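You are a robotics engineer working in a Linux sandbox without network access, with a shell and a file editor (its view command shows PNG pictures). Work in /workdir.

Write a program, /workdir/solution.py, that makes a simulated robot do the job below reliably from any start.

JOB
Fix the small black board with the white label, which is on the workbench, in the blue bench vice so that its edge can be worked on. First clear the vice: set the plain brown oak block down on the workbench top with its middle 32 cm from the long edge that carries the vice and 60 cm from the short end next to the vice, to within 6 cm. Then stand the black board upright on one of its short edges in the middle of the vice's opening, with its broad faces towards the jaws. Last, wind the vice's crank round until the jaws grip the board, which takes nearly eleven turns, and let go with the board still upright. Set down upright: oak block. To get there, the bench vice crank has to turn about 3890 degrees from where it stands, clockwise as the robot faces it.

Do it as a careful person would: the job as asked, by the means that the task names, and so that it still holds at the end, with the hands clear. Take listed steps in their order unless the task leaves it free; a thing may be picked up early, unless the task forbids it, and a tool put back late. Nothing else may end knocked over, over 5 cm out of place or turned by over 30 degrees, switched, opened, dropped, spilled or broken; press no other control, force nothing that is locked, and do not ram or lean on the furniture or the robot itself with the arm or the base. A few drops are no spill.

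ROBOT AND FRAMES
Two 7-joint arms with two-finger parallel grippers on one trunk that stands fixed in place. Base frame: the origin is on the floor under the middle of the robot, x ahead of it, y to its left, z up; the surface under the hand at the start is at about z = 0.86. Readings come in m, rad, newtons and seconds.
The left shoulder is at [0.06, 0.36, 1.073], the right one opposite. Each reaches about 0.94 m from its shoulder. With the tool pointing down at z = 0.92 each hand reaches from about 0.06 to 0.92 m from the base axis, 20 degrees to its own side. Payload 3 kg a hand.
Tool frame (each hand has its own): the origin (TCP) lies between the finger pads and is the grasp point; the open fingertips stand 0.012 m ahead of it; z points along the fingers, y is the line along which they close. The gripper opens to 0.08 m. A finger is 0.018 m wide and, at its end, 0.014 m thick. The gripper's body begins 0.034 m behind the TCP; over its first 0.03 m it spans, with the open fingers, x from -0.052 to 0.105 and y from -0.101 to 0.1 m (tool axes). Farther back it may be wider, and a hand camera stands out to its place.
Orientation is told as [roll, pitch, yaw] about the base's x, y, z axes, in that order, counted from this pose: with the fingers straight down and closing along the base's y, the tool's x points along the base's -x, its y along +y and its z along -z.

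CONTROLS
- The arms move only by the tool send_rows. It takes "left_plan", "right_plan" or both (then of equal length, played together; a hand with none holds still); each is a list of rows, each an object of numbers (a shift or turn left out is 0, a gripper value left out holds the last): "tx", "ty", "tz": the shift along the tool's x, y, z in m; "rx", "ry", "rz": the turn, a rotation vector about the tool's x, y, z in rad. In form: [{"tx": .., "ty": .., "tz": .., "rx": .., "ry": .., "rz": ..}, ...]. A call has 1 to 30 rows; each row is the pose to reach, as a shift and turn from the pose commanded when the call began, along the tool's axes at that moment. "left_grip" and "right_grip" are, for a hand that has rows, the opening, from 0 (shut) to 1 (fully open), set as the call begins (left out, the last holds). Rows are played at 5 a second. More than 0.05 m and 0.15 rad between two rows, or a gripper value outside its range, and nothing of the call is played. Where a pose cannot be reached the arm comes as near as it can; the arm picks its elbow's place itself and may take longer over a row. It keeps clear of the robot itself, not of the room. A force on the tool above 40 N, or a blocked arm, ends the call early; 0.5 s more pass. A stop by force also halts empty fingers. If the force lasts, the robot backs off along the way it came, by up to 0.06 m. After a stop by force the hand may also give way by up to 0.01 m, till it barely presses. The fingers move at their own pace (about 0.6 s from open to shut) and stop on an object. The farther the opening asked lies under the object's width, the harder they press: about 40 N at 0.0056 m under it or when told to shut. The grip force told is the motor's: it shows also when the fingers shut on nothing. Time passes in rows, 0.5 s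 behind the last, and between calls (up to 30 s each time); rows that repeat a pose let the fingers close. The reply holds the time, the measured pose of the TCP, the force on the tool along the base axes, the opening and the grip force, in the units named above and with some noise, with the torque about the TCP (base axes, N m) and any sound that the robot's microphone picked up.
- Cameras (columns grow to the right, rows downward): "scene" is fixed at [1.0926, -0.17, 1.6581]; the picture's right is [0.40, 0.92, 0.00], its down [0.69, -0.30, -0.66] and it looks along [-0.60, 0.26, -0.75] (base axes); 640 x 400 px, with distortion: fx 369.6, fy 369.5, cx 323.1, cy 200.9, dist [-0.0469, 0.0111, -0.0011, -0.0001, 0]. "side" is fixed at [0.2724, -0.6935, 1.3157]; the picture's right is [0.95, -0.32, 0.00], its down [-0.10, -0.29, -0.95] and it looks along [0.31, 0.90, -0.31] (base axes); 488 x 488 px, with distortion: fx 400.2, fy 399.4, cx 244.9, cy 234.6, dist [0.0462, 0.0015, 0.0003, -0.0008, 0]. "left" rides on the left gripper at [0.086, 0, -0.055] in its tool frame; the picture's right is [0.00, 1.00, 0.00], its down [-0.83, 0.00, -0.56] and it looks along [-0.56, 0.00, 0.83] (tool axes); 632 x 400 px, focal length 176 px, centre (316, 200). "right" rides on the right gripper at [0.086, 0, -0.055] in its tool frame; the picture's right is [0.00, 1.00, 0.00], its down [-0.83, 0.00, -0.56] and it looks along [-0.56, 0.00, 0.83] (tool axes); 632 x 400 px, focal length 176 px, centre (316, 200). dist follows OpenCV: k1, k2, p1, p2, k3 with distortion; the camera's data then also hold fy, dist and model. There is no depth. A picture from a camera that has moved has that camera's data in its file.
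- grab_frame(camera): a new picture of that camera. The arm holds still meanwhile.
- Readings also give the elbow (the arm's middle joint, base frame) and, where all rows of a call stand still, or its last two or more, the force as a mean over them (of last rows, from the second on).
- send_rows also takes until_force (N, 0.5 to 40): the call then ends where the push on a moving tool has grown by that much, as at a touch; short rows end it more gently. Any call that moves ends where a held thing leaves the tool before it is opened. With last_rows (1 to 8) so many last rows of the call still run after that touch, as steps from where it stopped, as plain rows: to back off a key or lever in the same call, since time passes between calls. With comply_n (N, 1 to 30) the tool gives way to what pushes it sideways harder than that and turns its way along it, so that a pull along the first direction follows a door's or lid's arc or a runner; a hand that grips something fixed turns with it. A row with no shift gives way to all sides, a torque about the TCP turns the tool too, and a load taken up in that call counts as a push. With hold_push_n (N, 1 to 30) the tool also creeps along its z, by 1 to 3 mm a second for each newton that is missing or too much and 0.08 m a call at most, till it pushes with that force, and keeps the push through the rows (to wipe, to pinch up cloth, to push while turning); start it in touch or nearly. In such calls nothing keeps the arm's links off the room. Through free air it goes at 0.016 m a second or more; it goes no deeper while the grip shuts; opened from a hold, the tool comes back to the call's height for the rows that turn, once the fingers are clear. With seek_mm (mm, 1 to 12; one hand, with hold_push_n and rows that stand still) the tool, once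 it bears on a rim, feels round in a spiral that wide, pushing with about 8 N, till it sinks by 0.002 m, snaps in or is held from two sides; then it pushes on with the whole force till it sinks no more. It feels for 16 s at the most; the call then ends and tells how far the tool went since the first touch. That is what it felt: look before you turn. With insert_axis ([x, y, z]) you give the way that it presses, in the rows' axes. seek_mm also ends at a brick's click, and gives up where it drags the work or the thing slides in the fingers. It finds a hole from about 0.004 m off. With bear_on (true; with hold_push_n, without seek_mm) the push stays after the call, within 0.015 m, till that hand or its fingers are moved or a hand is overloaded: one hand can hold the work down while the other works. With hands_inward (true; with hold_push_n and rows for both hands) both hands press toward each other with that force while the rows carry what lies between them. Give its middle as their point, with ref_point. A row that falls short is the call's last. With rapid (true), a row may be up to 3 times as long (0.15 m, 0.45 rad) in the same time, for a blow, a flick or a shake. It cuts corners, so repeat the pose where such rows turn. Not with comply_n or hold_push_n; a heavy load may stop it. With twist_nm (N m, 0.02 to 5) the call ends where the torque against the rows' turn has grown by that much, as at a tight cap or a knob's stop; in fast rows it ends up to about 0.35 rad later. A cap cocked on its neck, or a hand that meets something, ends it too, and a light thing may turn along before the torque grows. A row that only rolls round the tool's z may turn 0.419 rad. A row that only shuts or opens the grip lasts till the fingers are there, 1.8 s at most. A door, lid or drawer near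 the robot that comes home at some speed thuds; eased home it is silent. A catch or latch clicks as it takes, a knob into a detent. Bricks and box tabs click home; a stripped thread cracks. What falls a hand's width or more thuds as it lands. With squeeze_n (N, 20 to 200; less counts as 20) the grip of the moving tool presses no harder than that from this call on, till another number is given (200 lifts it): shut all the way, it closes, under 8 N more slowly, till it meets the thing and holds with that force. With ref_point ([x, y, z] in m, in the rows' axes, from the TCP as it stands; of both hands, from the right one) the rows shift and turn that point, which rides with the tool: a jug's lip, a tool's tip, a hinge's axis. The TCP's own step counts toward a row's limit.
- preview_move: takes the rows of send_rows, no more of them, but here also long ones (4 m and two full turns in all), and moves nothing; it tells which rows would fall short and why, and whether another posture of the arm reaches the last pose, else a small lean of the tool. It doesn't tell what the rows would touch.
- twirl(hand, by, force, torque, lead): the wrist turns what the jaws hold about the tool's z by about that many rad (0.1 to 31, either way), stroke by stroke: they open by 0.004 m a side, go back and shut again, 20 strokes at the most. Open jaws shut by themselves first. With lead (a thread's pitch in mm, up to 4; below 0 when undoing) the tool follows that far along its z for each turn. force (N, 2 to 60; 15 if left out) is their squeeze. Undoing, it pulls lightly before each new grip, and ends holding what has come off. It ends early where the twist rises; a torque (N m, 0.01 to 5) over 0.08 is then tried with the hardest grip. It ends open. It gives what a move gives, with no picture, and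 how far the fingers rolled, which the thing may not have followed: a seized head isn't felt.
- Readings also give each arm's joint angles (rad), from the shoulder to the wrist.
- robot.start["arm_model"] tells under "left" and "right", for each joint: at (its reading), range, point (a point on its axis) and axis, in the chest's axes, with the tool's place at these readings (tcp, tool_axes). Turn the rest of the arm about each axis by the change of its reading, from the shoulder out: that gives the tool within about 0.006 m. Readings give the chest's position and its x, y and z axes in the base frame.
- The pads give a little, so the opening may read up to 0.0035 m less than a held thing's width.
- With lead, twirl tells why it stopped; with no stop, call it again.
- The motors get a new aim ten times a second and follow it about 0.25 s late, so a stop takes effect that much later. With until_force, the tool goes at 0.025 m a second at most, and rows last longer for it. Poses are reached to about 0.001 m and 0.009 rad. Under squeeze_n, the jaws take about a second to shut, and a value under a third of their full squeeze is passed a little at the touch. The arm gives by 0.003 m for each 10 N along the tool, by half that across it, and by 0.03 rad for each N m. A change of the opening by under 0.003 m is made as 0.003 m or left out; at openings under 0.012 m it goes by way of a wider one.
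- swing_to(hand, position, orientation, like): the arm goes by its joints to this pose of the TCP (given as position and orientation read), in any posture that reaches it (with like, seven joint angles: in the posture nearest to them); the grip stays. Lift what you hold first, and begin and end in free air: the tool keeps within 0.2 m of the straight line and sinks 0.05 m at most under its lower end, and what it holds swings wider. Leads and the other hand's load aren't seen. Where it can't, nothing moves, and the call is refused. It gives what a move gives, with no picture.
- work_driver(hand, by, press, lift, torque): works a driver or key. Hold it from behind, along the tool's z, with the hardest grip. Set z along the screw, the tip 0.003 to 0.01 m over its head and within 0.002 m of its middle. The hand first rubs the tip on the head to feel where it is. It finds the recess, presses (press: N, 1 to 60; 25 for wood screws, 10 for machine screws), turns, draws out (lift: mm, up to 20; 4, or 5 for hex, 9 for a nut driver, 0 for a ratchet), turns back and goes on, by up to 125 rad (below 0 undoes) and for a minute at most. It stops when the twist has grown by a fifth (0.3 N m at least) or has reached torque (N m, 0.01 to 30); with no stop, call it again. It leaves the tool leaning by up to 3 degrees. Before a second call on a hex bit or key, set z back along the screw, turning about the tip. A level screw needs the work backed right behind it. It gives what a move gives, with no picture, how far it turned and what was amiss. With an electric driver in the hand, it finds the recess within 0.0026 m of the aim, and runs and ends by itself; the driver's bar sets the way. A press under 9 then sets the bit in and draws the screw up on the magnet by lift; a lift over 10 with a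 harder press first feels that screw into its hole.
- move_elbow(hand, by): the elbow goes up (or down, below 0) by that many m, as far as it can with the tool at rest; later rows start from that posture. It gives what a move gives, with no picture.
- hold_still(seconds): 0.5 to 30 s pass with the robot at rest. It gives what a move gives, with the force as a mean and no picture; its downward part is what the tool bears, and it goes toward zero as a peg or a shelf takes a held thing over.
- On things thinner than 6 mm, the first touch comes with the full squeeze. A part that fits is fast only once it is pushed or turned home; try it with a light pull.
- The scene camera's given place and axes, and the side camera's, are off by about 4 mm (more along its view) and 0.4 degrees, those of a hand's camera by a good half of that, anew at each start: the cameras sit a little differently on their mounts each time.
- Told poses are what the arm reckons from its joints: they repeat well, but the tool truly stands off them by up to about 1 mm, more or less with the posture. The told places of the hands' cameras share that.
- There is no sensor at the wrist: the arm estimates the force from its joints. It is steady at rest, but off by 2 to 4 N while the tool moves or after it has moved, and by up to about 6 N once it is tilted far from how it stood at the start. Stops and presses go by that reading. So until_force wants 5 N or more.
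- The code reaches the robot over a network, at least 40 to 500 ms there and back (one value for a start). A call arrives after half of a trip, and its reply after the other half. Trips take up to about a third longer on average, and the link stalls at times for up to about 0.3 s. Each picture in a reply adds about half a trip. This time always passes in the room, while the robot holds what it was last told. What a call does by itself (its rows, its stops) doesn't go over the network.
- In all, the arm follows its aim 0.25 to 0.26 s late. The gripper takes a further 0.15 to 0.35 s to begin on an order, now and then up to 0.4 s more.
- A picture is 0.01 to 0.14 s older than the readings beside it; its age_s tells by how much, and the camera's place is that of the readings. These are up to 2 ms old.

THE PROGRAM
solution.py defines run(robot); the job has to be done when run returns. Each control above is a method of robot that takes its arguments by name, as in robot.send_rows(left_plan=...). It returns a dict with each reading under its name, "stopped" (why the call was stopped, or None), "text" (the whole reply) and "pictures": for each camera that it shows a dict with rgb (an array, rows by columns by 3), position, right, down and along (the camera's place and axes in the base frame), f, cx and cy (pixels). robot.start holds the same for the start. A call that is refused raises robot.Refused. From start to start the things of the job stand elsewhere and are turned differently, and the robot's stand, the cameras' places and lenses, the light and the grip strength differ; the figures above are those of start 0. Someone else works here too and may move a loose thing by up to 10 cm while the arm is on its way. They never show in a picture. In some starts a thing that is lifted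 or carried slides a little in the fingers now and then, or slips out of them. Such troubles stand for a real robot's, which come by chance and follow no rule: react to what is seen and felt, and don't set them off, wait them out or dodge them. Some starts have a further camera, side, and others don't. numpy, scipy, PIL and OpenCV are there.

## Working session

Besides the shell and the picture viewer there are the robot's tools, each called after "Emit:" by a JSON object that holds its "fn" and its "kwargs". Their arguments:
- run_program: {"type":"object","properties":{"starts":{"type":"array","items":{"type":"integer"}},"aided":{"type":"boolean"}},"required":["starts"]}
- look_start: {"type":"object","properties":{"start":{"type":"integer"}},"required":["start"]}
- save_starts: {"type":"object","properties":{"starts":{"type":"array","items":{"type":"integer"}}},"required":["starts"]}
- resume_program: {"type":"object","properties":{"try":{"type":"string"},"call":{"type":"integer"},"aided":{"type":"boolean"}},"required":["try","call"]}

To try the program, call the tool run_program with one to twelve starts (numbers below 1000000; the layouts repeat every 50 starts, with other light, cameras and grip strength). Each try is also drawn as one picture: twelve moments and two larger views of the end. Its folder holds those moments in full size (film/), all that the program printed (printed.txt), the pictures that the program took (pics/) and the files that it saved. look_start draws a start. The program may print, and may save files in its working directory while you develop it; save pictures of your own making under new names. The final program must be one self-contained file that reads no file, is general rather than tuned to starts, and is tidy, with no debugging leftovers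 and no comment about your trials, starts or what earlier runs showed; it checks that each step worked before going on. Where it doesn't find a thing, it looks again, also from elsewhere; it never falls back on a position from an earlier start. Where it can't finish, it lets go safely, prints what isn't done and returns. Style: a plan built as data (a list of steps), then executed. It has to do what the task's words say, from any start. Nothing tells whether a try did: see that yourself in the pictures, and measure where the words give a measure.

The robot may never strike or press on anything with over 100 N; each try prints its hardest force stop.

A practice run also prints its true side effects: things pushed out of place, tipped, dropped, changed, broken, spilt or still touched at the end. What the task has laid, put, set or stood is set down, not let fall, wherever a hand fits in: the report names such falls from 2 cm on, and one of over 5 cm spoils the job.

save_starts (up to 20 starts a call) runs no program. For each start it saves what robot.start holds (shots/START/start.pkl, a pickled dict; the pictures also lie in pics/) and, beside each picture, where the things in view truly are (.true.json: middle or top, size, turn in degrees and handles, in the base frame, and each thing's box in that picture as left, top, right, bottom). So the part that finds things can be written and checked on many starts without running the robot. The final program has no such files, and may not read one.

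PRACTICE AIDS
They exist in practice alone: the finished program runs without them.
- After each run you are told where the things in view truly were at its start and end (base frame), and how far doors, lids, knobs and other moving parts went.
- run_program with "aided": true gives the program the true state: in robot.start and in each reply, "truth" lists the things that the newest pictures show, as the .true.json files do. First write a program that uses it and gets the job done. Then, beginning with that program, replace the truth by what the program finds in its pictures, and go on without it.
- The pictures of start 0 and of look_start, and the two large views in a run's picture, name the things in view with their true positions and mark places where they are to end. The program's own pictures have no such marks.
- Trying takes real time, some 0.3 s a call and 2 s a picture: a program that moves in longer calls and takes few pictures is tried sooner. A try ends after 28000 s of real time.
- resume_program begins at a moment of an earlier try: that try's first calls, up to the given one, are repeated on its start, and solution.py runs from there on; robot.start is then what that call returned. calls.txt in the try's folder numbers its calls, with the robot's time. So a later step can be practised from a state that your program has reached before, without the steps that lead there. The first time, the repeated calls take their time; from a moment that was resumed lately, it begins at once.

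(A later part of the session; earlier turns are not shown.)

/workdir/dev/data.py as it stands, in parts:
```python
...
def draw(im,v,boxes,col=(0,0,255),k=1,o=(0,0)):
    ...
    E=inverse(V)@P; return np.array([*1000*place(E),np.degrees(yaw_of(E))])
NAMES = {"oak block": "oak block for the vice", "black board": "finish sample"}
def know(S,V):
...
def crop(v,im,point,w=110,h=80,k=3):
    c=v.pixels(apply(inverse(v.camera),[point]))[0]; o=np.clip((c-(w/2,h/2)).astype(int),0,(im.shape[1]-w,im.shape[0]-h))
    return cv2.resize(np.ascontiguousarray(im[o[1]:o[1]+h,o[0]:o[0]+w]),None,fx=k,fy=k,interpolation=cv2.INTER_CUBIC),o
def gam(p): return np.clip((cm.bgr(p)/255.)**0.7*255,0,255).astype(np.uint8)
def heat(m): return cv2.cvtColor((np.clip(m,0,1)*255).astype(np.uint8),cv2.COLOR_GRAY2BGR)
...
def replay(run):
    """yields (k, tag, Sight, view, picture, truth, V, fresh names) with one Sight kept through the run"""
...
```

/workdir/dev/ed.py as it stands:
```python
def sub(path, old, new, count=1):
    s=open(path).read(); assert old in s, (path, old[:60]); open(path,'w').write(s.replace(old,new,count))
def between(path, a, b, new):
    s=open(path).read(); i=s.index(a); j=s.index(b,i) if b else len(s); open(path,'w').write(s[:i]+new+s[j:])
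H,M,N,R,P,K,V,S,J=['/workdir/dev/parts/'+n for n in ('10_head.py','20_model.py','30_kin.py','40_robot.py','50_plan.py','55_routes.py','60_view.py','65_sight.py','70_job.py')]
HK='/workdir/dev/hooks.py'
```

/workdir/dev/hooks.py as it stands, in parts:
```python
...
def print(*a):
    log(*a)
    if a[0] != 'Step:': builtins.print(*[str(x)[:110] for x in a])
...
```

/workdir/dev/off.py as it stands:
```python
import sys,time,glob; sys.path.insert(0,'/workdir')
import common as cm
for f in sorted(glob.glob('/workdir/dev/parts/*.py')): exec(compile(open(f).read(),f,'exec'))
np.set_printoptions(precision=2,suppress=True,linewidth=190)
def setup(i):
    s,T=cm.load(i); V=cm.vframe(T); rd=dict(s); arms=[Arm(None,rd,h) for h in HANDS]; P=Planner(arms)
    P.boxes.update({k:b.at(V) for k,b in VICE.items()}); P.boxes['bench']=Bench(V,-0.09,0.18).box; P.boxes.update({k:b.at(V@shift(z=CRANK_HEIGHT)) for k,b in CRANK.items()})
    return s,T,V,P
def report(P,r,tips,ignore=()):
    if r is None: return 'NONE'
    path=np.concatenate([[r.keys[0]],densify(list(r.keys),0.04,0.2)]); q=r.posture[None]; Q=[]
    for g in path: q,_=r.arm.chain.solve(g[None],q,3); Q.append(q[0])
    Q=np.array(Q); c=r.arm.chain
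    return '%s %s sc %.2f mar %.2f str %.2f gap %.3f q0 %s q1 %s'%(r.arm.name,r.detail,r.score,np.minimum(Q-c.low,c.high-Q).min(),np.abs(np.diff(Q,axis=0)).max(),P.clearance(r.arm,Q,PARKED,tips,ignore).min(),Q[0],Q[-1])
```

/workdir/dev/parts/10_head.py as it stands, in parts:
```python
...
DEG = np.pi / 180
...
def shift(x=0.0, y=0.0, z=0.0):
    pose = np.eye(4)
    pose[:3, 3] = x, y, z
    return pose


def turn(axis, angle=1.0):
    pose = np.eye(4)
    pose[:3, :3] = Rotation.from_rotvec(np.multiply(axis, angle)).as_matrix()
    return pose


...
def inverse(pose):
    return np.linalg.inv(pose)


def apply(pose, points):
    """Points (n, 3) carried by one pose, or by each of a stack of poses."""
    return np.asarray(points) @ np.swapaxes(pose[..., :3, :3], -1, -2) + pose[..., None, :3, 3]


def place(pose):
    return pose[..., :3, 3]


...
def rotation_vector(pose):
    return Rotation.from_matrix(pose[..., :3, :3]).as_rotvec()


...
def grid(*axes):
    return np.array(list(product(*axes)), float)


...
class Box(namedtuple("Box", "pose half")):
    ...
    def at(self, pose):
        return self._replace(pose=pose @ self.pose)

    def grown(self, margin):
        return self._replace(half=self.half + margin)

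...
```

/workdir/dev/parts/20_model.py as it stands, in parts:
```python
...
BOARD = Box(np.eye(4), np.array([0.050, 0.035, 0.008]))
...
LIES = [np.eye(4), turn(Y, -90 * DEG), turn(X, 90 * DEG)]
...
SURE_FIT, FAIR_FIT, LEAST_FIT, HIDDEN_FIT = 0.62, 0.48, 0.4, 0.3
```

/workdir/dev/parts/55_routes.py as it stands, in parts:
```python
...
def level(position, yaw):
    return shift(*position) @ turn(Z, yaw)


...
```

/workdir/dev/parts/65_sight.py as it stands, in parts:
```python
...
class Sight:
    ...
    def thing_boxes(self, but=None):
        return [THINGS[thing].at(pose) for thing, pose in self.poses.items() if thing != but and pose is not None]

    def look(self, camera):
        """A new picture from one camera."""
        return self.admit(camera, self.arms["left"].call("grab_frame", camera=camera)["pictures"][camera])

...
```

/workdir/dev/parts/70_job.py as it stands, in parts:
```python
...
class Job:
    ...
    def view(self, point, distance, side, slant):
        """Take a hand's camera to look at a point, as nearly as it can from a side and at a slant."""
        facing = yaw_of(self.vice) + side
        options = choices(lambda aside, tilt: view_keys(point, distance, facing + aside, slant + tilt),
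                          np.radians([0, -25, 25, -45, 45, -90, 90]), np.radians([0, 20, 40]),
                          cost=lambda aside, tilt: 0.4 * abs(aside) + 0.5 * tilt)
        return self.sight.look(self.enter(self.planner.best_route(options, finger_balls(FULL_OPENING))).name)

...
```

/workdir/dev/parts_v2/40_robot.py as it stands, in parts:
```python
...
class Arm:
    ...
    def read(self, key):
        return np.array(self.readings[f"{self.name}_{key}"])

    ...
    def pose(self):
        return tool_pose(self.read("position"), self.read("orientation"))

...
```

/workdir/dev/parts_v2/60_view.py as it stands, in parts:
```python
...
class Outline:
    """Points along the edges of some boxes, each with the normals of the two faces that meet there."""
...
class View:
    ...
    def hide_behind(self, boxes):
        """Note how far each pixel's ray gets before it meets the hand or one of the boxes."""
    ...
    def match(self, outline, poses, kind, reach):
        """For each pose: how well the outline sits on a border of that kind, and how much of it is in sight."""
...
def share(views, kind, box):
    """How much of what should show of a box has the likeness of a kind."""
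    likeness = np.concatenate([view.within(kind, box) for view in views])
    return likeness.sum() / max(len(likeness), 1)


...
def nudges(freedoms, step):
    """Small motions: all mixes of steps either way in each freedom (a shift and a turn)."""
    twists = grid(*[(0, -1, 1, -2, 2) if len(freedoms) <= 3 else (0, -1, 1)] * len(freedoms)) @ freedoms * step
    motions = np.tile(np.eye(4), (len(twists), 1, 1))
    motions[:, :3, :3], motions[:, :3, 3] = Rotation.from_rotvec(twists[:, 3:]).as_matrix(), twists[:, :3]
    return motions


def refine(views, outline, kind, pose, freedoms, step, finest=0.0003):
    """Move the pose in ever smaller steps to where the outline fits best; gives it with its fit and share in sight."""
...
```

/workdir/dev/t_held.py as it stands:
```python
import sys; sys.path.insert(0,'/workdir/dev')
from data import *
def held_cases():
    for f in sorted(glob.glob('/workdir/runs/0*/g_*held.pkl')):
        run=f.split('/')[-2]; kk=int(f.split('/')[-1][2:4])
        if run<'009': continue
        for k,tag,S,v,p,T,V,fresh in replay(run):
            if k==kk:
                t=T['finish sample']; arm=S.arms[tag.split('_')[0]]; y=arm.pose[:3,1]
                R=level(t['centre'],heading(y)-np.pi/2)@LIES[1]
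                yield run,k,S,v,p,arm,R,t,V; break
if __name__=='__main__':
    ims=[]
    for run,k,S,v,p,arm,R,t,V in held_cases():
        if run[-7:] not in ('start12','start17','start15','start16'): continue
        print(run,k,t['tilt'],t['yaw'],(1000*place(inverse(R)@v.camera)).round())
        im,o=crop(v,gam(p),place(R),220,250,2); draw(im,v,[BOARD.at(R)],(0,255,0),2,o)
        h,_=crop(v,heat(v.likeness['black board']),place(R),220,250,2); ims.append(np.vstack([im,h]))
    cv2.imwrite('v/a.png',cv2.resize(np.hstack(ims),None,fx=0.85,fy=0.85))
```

View /workdir/v/a.png

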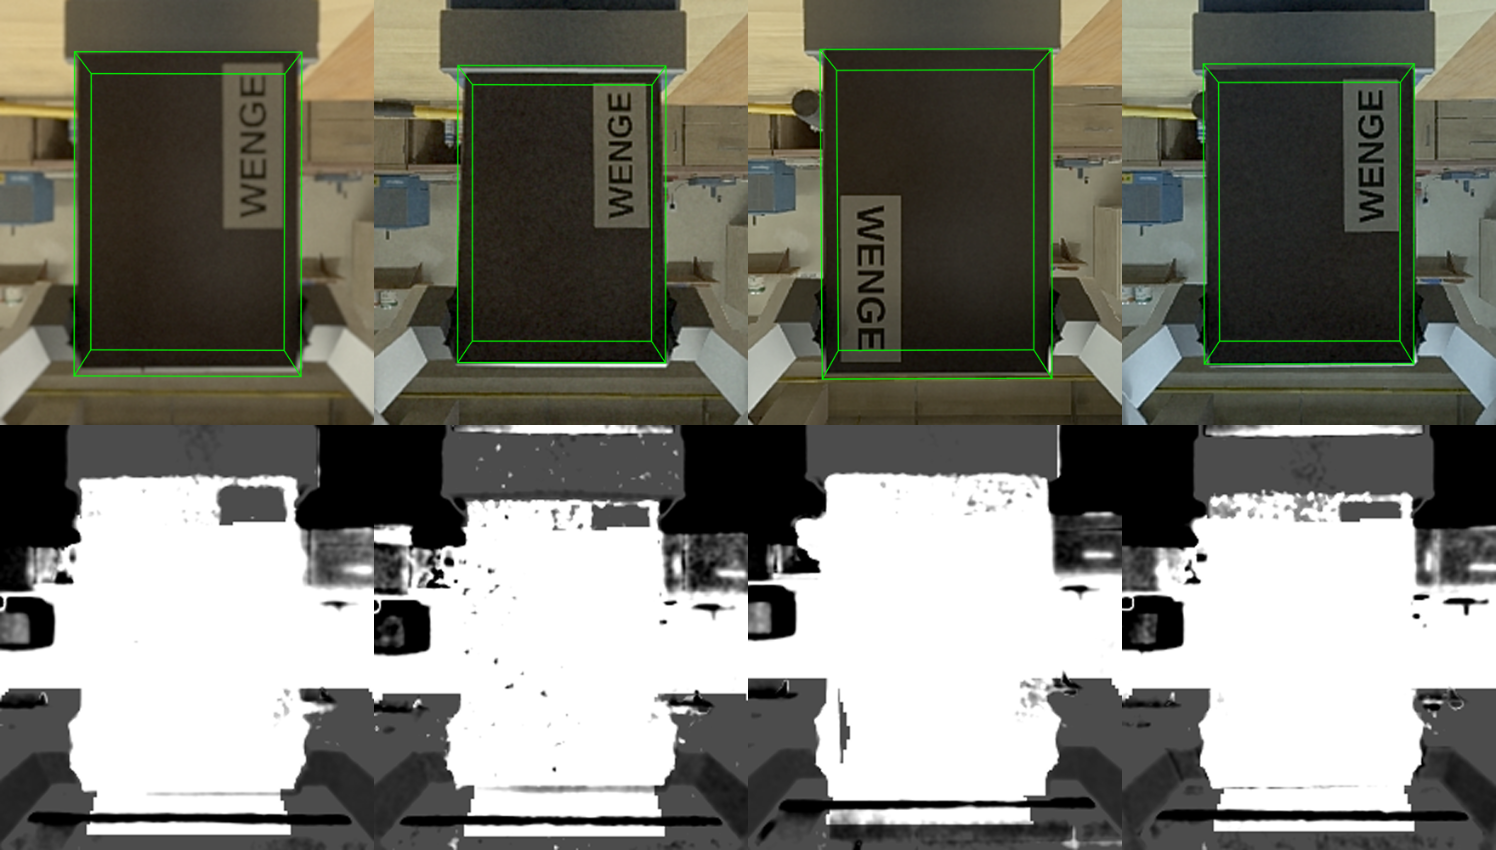

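```bash
cd /workdir && cat > /tmp/a.py <<'EOF'
import sys; sys.path.insert(0,'dev')
from t_held import *
rng=np.random.default_rng(0)
def held(view,pose,hold,variant):
    x, y, z = hold[:3, :3].T
    face = np.median(view.read(view.tints, apply(pose, grid(*np.linspace(-0.6,0.6,7)*BOARD.half[:2,None],[0])))[0],0)
    d=np.abs(view.tints-np.float32(face))
    view.likeness['face']=np.exp(-d@np.float32(variant))
    freedoms = np.array([[*x, 0, 0, 0], [*z, 0, 0, 0], [0, 0, 0, *20 * y]])
    out=Outline([BOARD],0.003)
    poses=pose@nudges(freedoms,0.012)
    res=[refine([view],out,'face',pose,freedoms,0.006,0.00012)]
    fit,seen=view.match(out,poses,'face',0.006)
    res+=[refine([view],out,'face',q,freedoms,0.004,0.00012) for q in poses[np.argsort(-(fit-HIDDEN_FIT*seen))[:5]]]
    return max(res,key=lambda r:(r[1]-HIDDEN_FIT)*r[2])
C=list(held_cases())
for variant in ((3,6,2),(6,10,1),(2,4,4)):
    print(variant)
    for run,k,S,v,p,arm,R,t,V in C:
        row=[]
        for n in range(4):
            P=R@shift(*(rng.uniform(-1,1,3)*(0.025,0,0.012)*(n>0)))@turn(Y,rng.uniform(-15,15)*DEG*(n>0)); hold=inverse(P)@arm.pose
            Q,fit,seen=held(v,P,hold,variant); E=inverse(R)@Q
            row.append('%5.1f %4.1f %5.1f f%.2f'%(*(1000*place(E))[[0,2]],np.degrees(rotation_vector(E)[1]),fit))
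        print(run[2:].replace('_start','/'),t['tilt'],' |'.join(row))
EOF
python /tmp/a.py
```

```text
(3, 6, 2)
9/0 92  -1.0 -3.8  -3.5 f0.59 | -1.2 -3.8  -3.8 f0.58 | -1.1 -3.8  -3.7 f0.58 | -1.2 -3.7  -3.7 f0.57
9/1 90  -0.0 -3.2   0.4 f0.53 | -0.2 -3.3  -0.2 f0.53 | -0.0 -3.1   0.4 f0.54 | -0.1 -3.2   0.2 f0.54
9/2 90   0.1 -2.7   0.6 f0.58 |  0.1 -2.7   0.7 f0.57 |  0.1 -2.7   0.6 f0.58 |  0.1 -2.7   0.7 f0.58
0/13 90  -0.7 -4.0   0.4 f0.60 | -0.7 -4.1   0.4 f0.57 | -0.6 -3.9   0.5 f0.61 | -0.7 -3.9   0.4 f0.60
0/4 90  -0.0 -3.1   0.6 f0.54 | -0.1 -3.1   0.6 f0.53 | -0.2 -3.2   0.4 f0.53 | -0.1 -3.2   0.5 f0.55
0/5 90  -0.2 -2.9  -1.3 f0.56 | -0.2 -2.8  -1.3 f0.56 | -0.1 -3.0  -0.8 f0.56 | -0.0 -3.0  -0.5 f0.55
1/10 90  -0.6 -4.1  -0.7 f0.60 | -0.6 -4.2  -0.8 f0.60 | -0.6 -4.2  -0.7 f0.61 | -0.6 -4.0  -0.6 f0.61
1/11 90   0.4 -2.0  -1.2 f0.56 |  0.5 -2.0  -0.8 f0.56 |  0.7 -2.2  -0.5 f0.55 |  0.5 -2.0  -1.0 f0.55
1/12 90  -1.1 -2.6  -0.1 f0.61 | -1.6 -3.5  -1.2 f0.63 | -1.1 -2.7  -0.2 f0.60 | -1.5 -3.4  -0.8 f0.61
1/15 96  -0.4 -3.5  -6.4 f0.68 | -0.4 -3.3  -6.2 f0.67 | -0.4 -2.9  -6.4 f0.66 | -0.6 -3.1  -7.0 f0.67
1/16 90  -0.4 -1.8   0.0 f0.58 | -0.5 -1.8   0.1 f0.57 | -0.9 -2.0  -1.1 f0.56 | -0.6 -1.8  -0.5 f0.58
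1/17 91   0.6 -2.1  -0.7 f0.54 |  0.6 -2.1  -0.8 f0.54 |  0.6 -2.1  -0.7 f0.53 |  0.5 -2.2  -0.9 f0.54
1/23 90  -0.0 -3.4   0.2 f0.55 | -0.5 -3.0  -0.5 f0.59 | -0.1 -3.3   0.0 f0.55 |  0.0 -3.4   0.2 f0.54
(6, 10, 1)
9/0 92  -1.1 -4.3  -2.9 f0.55 | -1.1 -4.5  -2.6 f0.55 | -1.5 -4.0  -4.0 f0.53 | -1.4 -4.0  -3.9 f0.53
9/1 90  -0.2 -3.4   0.0 f0.49 | -0.2 -3.3   0.1 f0.49 | -0.3 -3.2   0.2 f0.49 | -0.2 -3.4   0.2 f0.49
9/2 90   0.3 -2.7   1.5 f0.54 |  0.2 -2.8   1.2 f0.54 |  0.3 -2.7   1.4 f0.54 |  0.4 -2.7   1.5 f0.55
0/13 90  -0.5 -4.1   1.6 f0.54 | -0.6 -3.8   0.9 f0.55 | -0.3 -3.6   1.2 f0.55 | -0.4 -3.9   1.5 f0.55
0/4 90  -0.1 -3.3   0.7 f0.50 | -0.2 -3.4   0.5 f0.51 | -0.1 -3.4   0.6 f0.50 | -0.1 -3.4   0.7 f0.51
0/5 90  -0.4 -3.3  -1.1 f0.53 | -0.4 -3.3  -1.2 f0.53 | -0.4 -3.2  -1.2 f0.53 | -0.4 -3.3  -1.3 f0.52
1/10 90  -0.6 -4.1  -0.7 f0.54 | -0.5 -3.8  -0.1 f0.58 | -0.5 -4.0  -0.5 f0.55 | -0.5 -3.8  -0.2 f0.55
1/11 90   0.8 -2.0  -0.1 f0.52 |  0.7 -2.0  -0.2 f0.53 |  0.7 -2.1  -0.5 f0.51 |  0.7 -1.9  -0.3 f0.53
1/12 90  -1.5 -3.0  -0.2 f0.56 | -1.4 -2.5  -0.5 f0.52 | -1.4 -3.0  -0.1 f0.56 | -1.9 -3.1  -1.4 f0.56
1/15 96  -0.4 -3.5  -6.4 f0.61 | -0.5 -3.4  -6.8 f0.61 | -0.5 -3.3  -6.6 f0.61 | -0.5 -3.4  -6.4 f0.60
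1/16 90  -1.0 -2.0  -1.5 f0.51 | -1.1 -2.0  -1.5 f0.51 | -1.1 -2.0  -1.7 f0.51 | -1.1 -1.9  -1.5 f0.49
1/17 91   0.6 -2.1  -0.6 f0.48 |  0.6 -2.4  -0.3 f0.49 |  0.6 -2.3  -0.2 f0.48 |  0.6 -2.4  -0.2 f0.48
1/23 90  -0.0 -3.4   0.2 f0.50 | -0.0 -3.4   0.2 f0.51 | -0.1 -3.4   0.0 f0.52 |  0.1 -3.3   0.7 f0.52
(2, 4, 4)
9/0 92  -0.6 -3.8  -2.1 f0.57 | -1.0 -3.7  -3.4 f0.57 | -1.0 -3.8  -3.5 f0.57 | -1.0 -3.8  -3.4 f0.58
9/1 90   0.1 -3.1   0.4 f0.51 | -0.1 -3.0  -0.5 f0.50 |  0.0 -3.2   0.2 f0.54 |  0.1 -3.2   0.3 f0.51
9/2 90   0.1 -2.4   0.0 f0.60 |  0.0 -2.4  -0.1 f0.58 | -0.1 -2.7   0.3 f0.55 | -0.0 -2.7   0.3 f0.55
0/13 90  -0.8 -4.1  -0.1 f0.60 | -0.8 -4.1  -0.1 f0.61 | -0.8 -4.2  -0.1 f0.60 | -0.6 -4.2  -0.0 f0.56
0/4 90  -0.1 -2.9   0.3 f0.54 | -0.1 -2.9   0.2 f0.55 | -0.2 -2.9   0.2 f0.55 | -0.0 -3.0   0.1 f0.55
0/5 90  -0.2 -2.8  -1.3 f0.54 | -0.2 -2.5  -0.8 f0.55 | -0.2 -2.5  -1.0 f0.54 | -0.2 -2.8  -1.3 f0.54
1/10 90  -0.6 -4.4  -0.6 f0.60 | -0.6 -4.2  -0.8 f0.60 | -0.6 -4.1  -0.6 f0.60 | -0.6 -4.1  -0.7 f0.60
1/11 90   0.4 -2.1  -1.4 f0.55 |  0.4 -2.0  -1.5 f0.56 |  0.4 -2.0  -1.3 f0.55 |  0.7 -2.2  -0.6 f0.56
1/12 90  -1.3 -2.9  -1.0 f0.61 | -1.1 -2.7  -0.4 f0.62 | -1.2 -2.6  -0.1 f0.62 | -1.4 -3.8  -0.7 f0.65
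1/15 96   0.1 -3.1  -6.0 f0.68 | -0.2 -2.8  -6.7 f0.68 | -0.2 -2.9  -6.7 f0.68 | -0.2 -3.0  -6.8 f0.68
1/16 90  -0.7 -2.0  -1.0 f0.60 | -0.7 -1.9  -0.9 f0.58 | -0.7 -1.9  -0.8 f0.60 | -0.6 -1.7  -0.5 f0.59
1/17 91   0.2 -1.9  -2.6 f0.55 |  0.2 -1.8  -2.5 f0.55 |  0.2 -1.8  -2.4 f0.55 |  0.3 -2.1  -1.9 f0.55
1/23 90  -0.5 -3.2  -1.2 f0.56 | -0.4 -3.2  -0.8 f0.57 | -0.5 -3.3  -1.2 f0.54 | -0.5 -3.2  -1.2 f0.54
```

```bash
cd /workdir && cat > /tmp/e.py <<'EOF'
import sys; sys.path.insert(0,'/workdir/dev')
from ed import *
between(S,'    def held(self',None,'''    def held(self, arm, hold):
        """The tool's pose in the held board's frame as the hand's camera shows it, else None."""
        view, pose = self.look(arm.name), arm.pose @ inverse(hold)
        face = apply(pose, grid(*np.linspace(-0.6, 0.6, 7) * BOARD.half[:2, None], [0]))
        unlike = np.abs(view.tints - np.median(view.read(view.tints, face)[0], 0))
        view.likeness["face"] = np.exp(-unlike @ np.float32([3, 6, 2]))
        x, y, z = hold[:3, :3].T
        freedoms = np.array([[*x, 0, 0, 0], [*z, 0, 0, 0], [0, 0, 0, *20 * y]])
        outline, guesses = Outline([BOARD.grown(-0.0007)], 0.003), pose @ nudges(freedoms, 0.012)
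        fit, seen = view.match(outline, guesses, "face", 0.006)
        found = [refine([view], outline, "face", guess, freedoms, 0.005, 0.00012)
                 for guess in (pose, *guesses[np.argsort(HIDDEN_FIT * seen - fit)[:5]])]
        pose, fit, seen = max(found, key=lambda result: (result[1] - HIDDEN_FIT) * result[2])
        return inverse(pose) @ arm.pose if fit > LEAST_FIT and seen > 0.4 else None
''')
EOF
python /tmp/e.py; cat > /tmp/a.py <<'EOF'
import sys; sys.path.insert(0,'dev')
from t_held import *
for run,k,S,v,p,arm,R,t,V in held_cases():
    S.look=lambda c:v; h=S.held(arm,inverse(R)@arm.pose); E=inverse(R)@arm.pose@inverse(h); print(run[2:].replace('_start','/'),(1000*place(E))[[0,2]].round(1),np.degrees(rotation_vector(E)[1]).round(1),end='; ')
ims=[]
for run,ks in (('011_start12',(8,9,10)),('011_start6',(11,12,15))):
    row=[]
    for k,tag,S,v,p,T,V,fresh in replay(run):
        if k in ks:
            im,o=crop(v,gam(p),T['finish sample']['centre'],150,130,3); draw(im,v,S.vice_boxes[2:4]+S.vice_boxes[5:7]+S.vice_boxes[8:9],(0,255,0),3,o) if k==9 else 0; row.append(im)
    ims.append(np.hstack(row))
cv2.imwrite('v/a.png',np.vstack(ims)); print(T['finish sample'])
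EOF
python /tmp/a.py
```

```text
9/0 [-0.7 -1.7] -2.1; 9/1 [-0.2 -0.8] 0.1; 9/2 [ 0.1 -0.5] 1.0; 0/13 [-0.5 -1.5] 0.8; 0/4 [ 0.  -0.8] 1.0; 0/5 [ 0.1 -0.7] -1.3; 1/10 [-0.5 -1.6] -0.6; 1/11 [0.7 0. ] -0.4; 1/12 [-1.6 -0.5] -1.0; 1/15 [-0.5 -0.7] -6.6; 1/16 [-0.7  0.2] -0.5; 1/17 [0.7 0.2] -0.2; 1/23 [-0.3 -0.9] 0.1; {'name': 'finish sample', 'centre': [0.716, 0.168, 0.895], 'size': [0.1, 0.07, 0.016], 'yaw': -154.0, 'tilt': 90, 'foot_top_z': [0.86, 0.93]}
```

View /workdir/v/a.png

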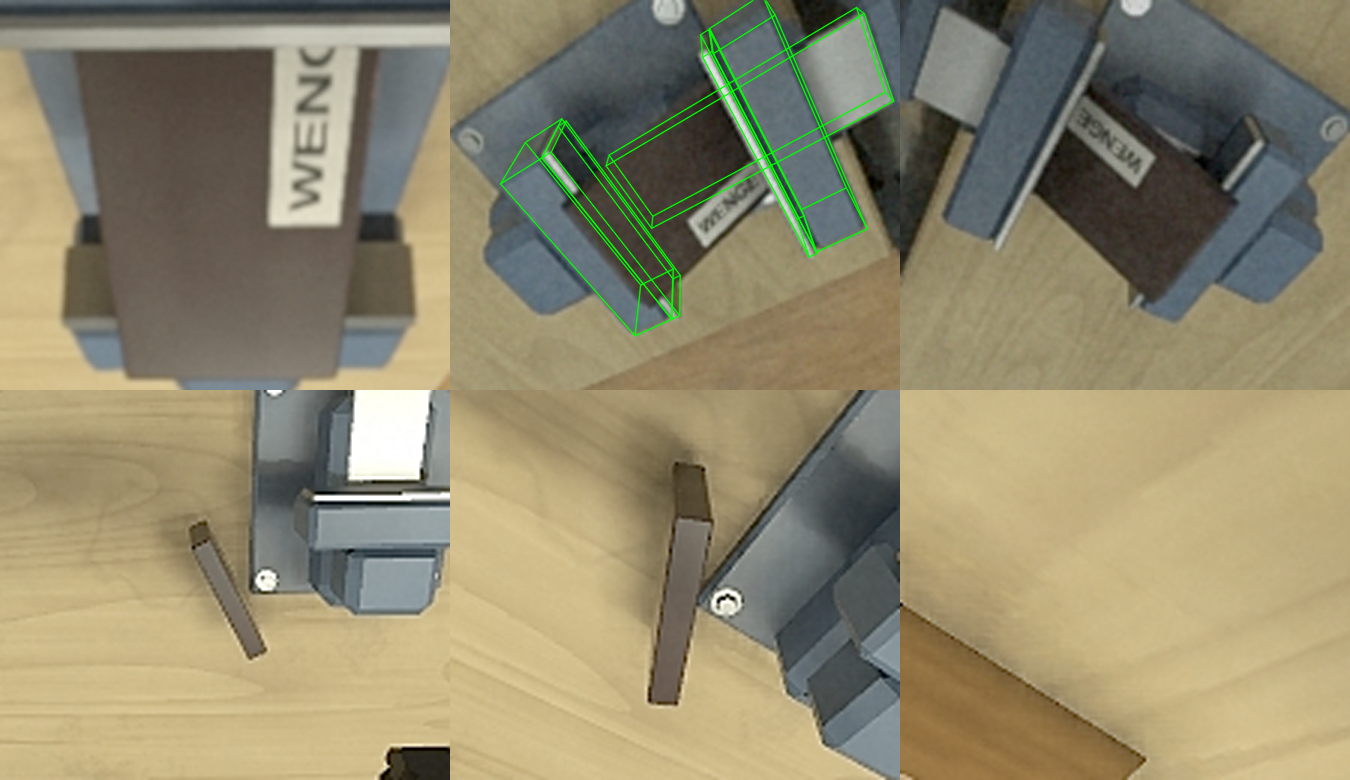

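```bash
cd /workdir && cat > /tmp/a.py <<'EOF'
import sys; sys.path.insert(0,'dev')
from data import *
row=[]
for k,tag,S,v,p,T,V,fresh in replay('011_start6'):
    if k in (13,14,16,17,20,21):
        t=T['finish sample']; P=level(t['centre'],np.radians(t['yaw']))@LIES[2]; S.poses['black board']=None
        v.hide_behind(S.vice_boxes+S.thing_boxes()); sc,Q=S.fit('black board',[v],P)
        print(k,round(sc,2),round(share([v],'black board',BOARD.at(Q)),2),v.match(Outline([BOARD],0.005),Q[None],'black board',0.0004).ravel(),np.linalg.norm(place(v.camera)-place(P)).round(2))
        im,o=crop(v,gam(p),t['centre'],80,90,3); h,_=crop(v,heat(v.likeness['black board']),t['centre'],80,90,3); draw(h,v,[BOARD.at(P)],(0,255,0),3,o); row.append(np.vstack([im,h]))
        w=[np.median(v.read(v.tints,apply(P,grid(np.linspace(-.03,.03,5),np.linspace(-.02,.02,5),[0])))[0],0)-v.bench]; print('    ',w)
cv2.imwrite('v/a.png',np.hstack(row))
EOF
python /tmp/a.py
```

```text
13 0.66 0.89 [0.66 1.  ] 0.34
     [array([-0.1 ,  0.03, -0.97], dtype=float32)]
14 0.26 0.66 [0.48 1.  ] 0.27
     [array([ 0.04,  0.06, -1.06], dtype=float32)]
16 0.1 0.57 [0.46 1.  ] 0.31
     [array([ 0.05,  0.06, -0.97], dtype=float32)]
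17 0.46 0.75 [0.41 0.74] 0.34
     [array([ 0.1 ,  0.1 , -1.46], dtype=float32)]
20 0.16 0.6 [0.47 1.  ] 0.27
     [array([ 0.03,  0.05, -0.96], dtype=float32)]
21 0.77 0.98 [0.77 1.  ] 0.27
     [array([-0.05,  0.06, -1.56], dtype=float32)]
```

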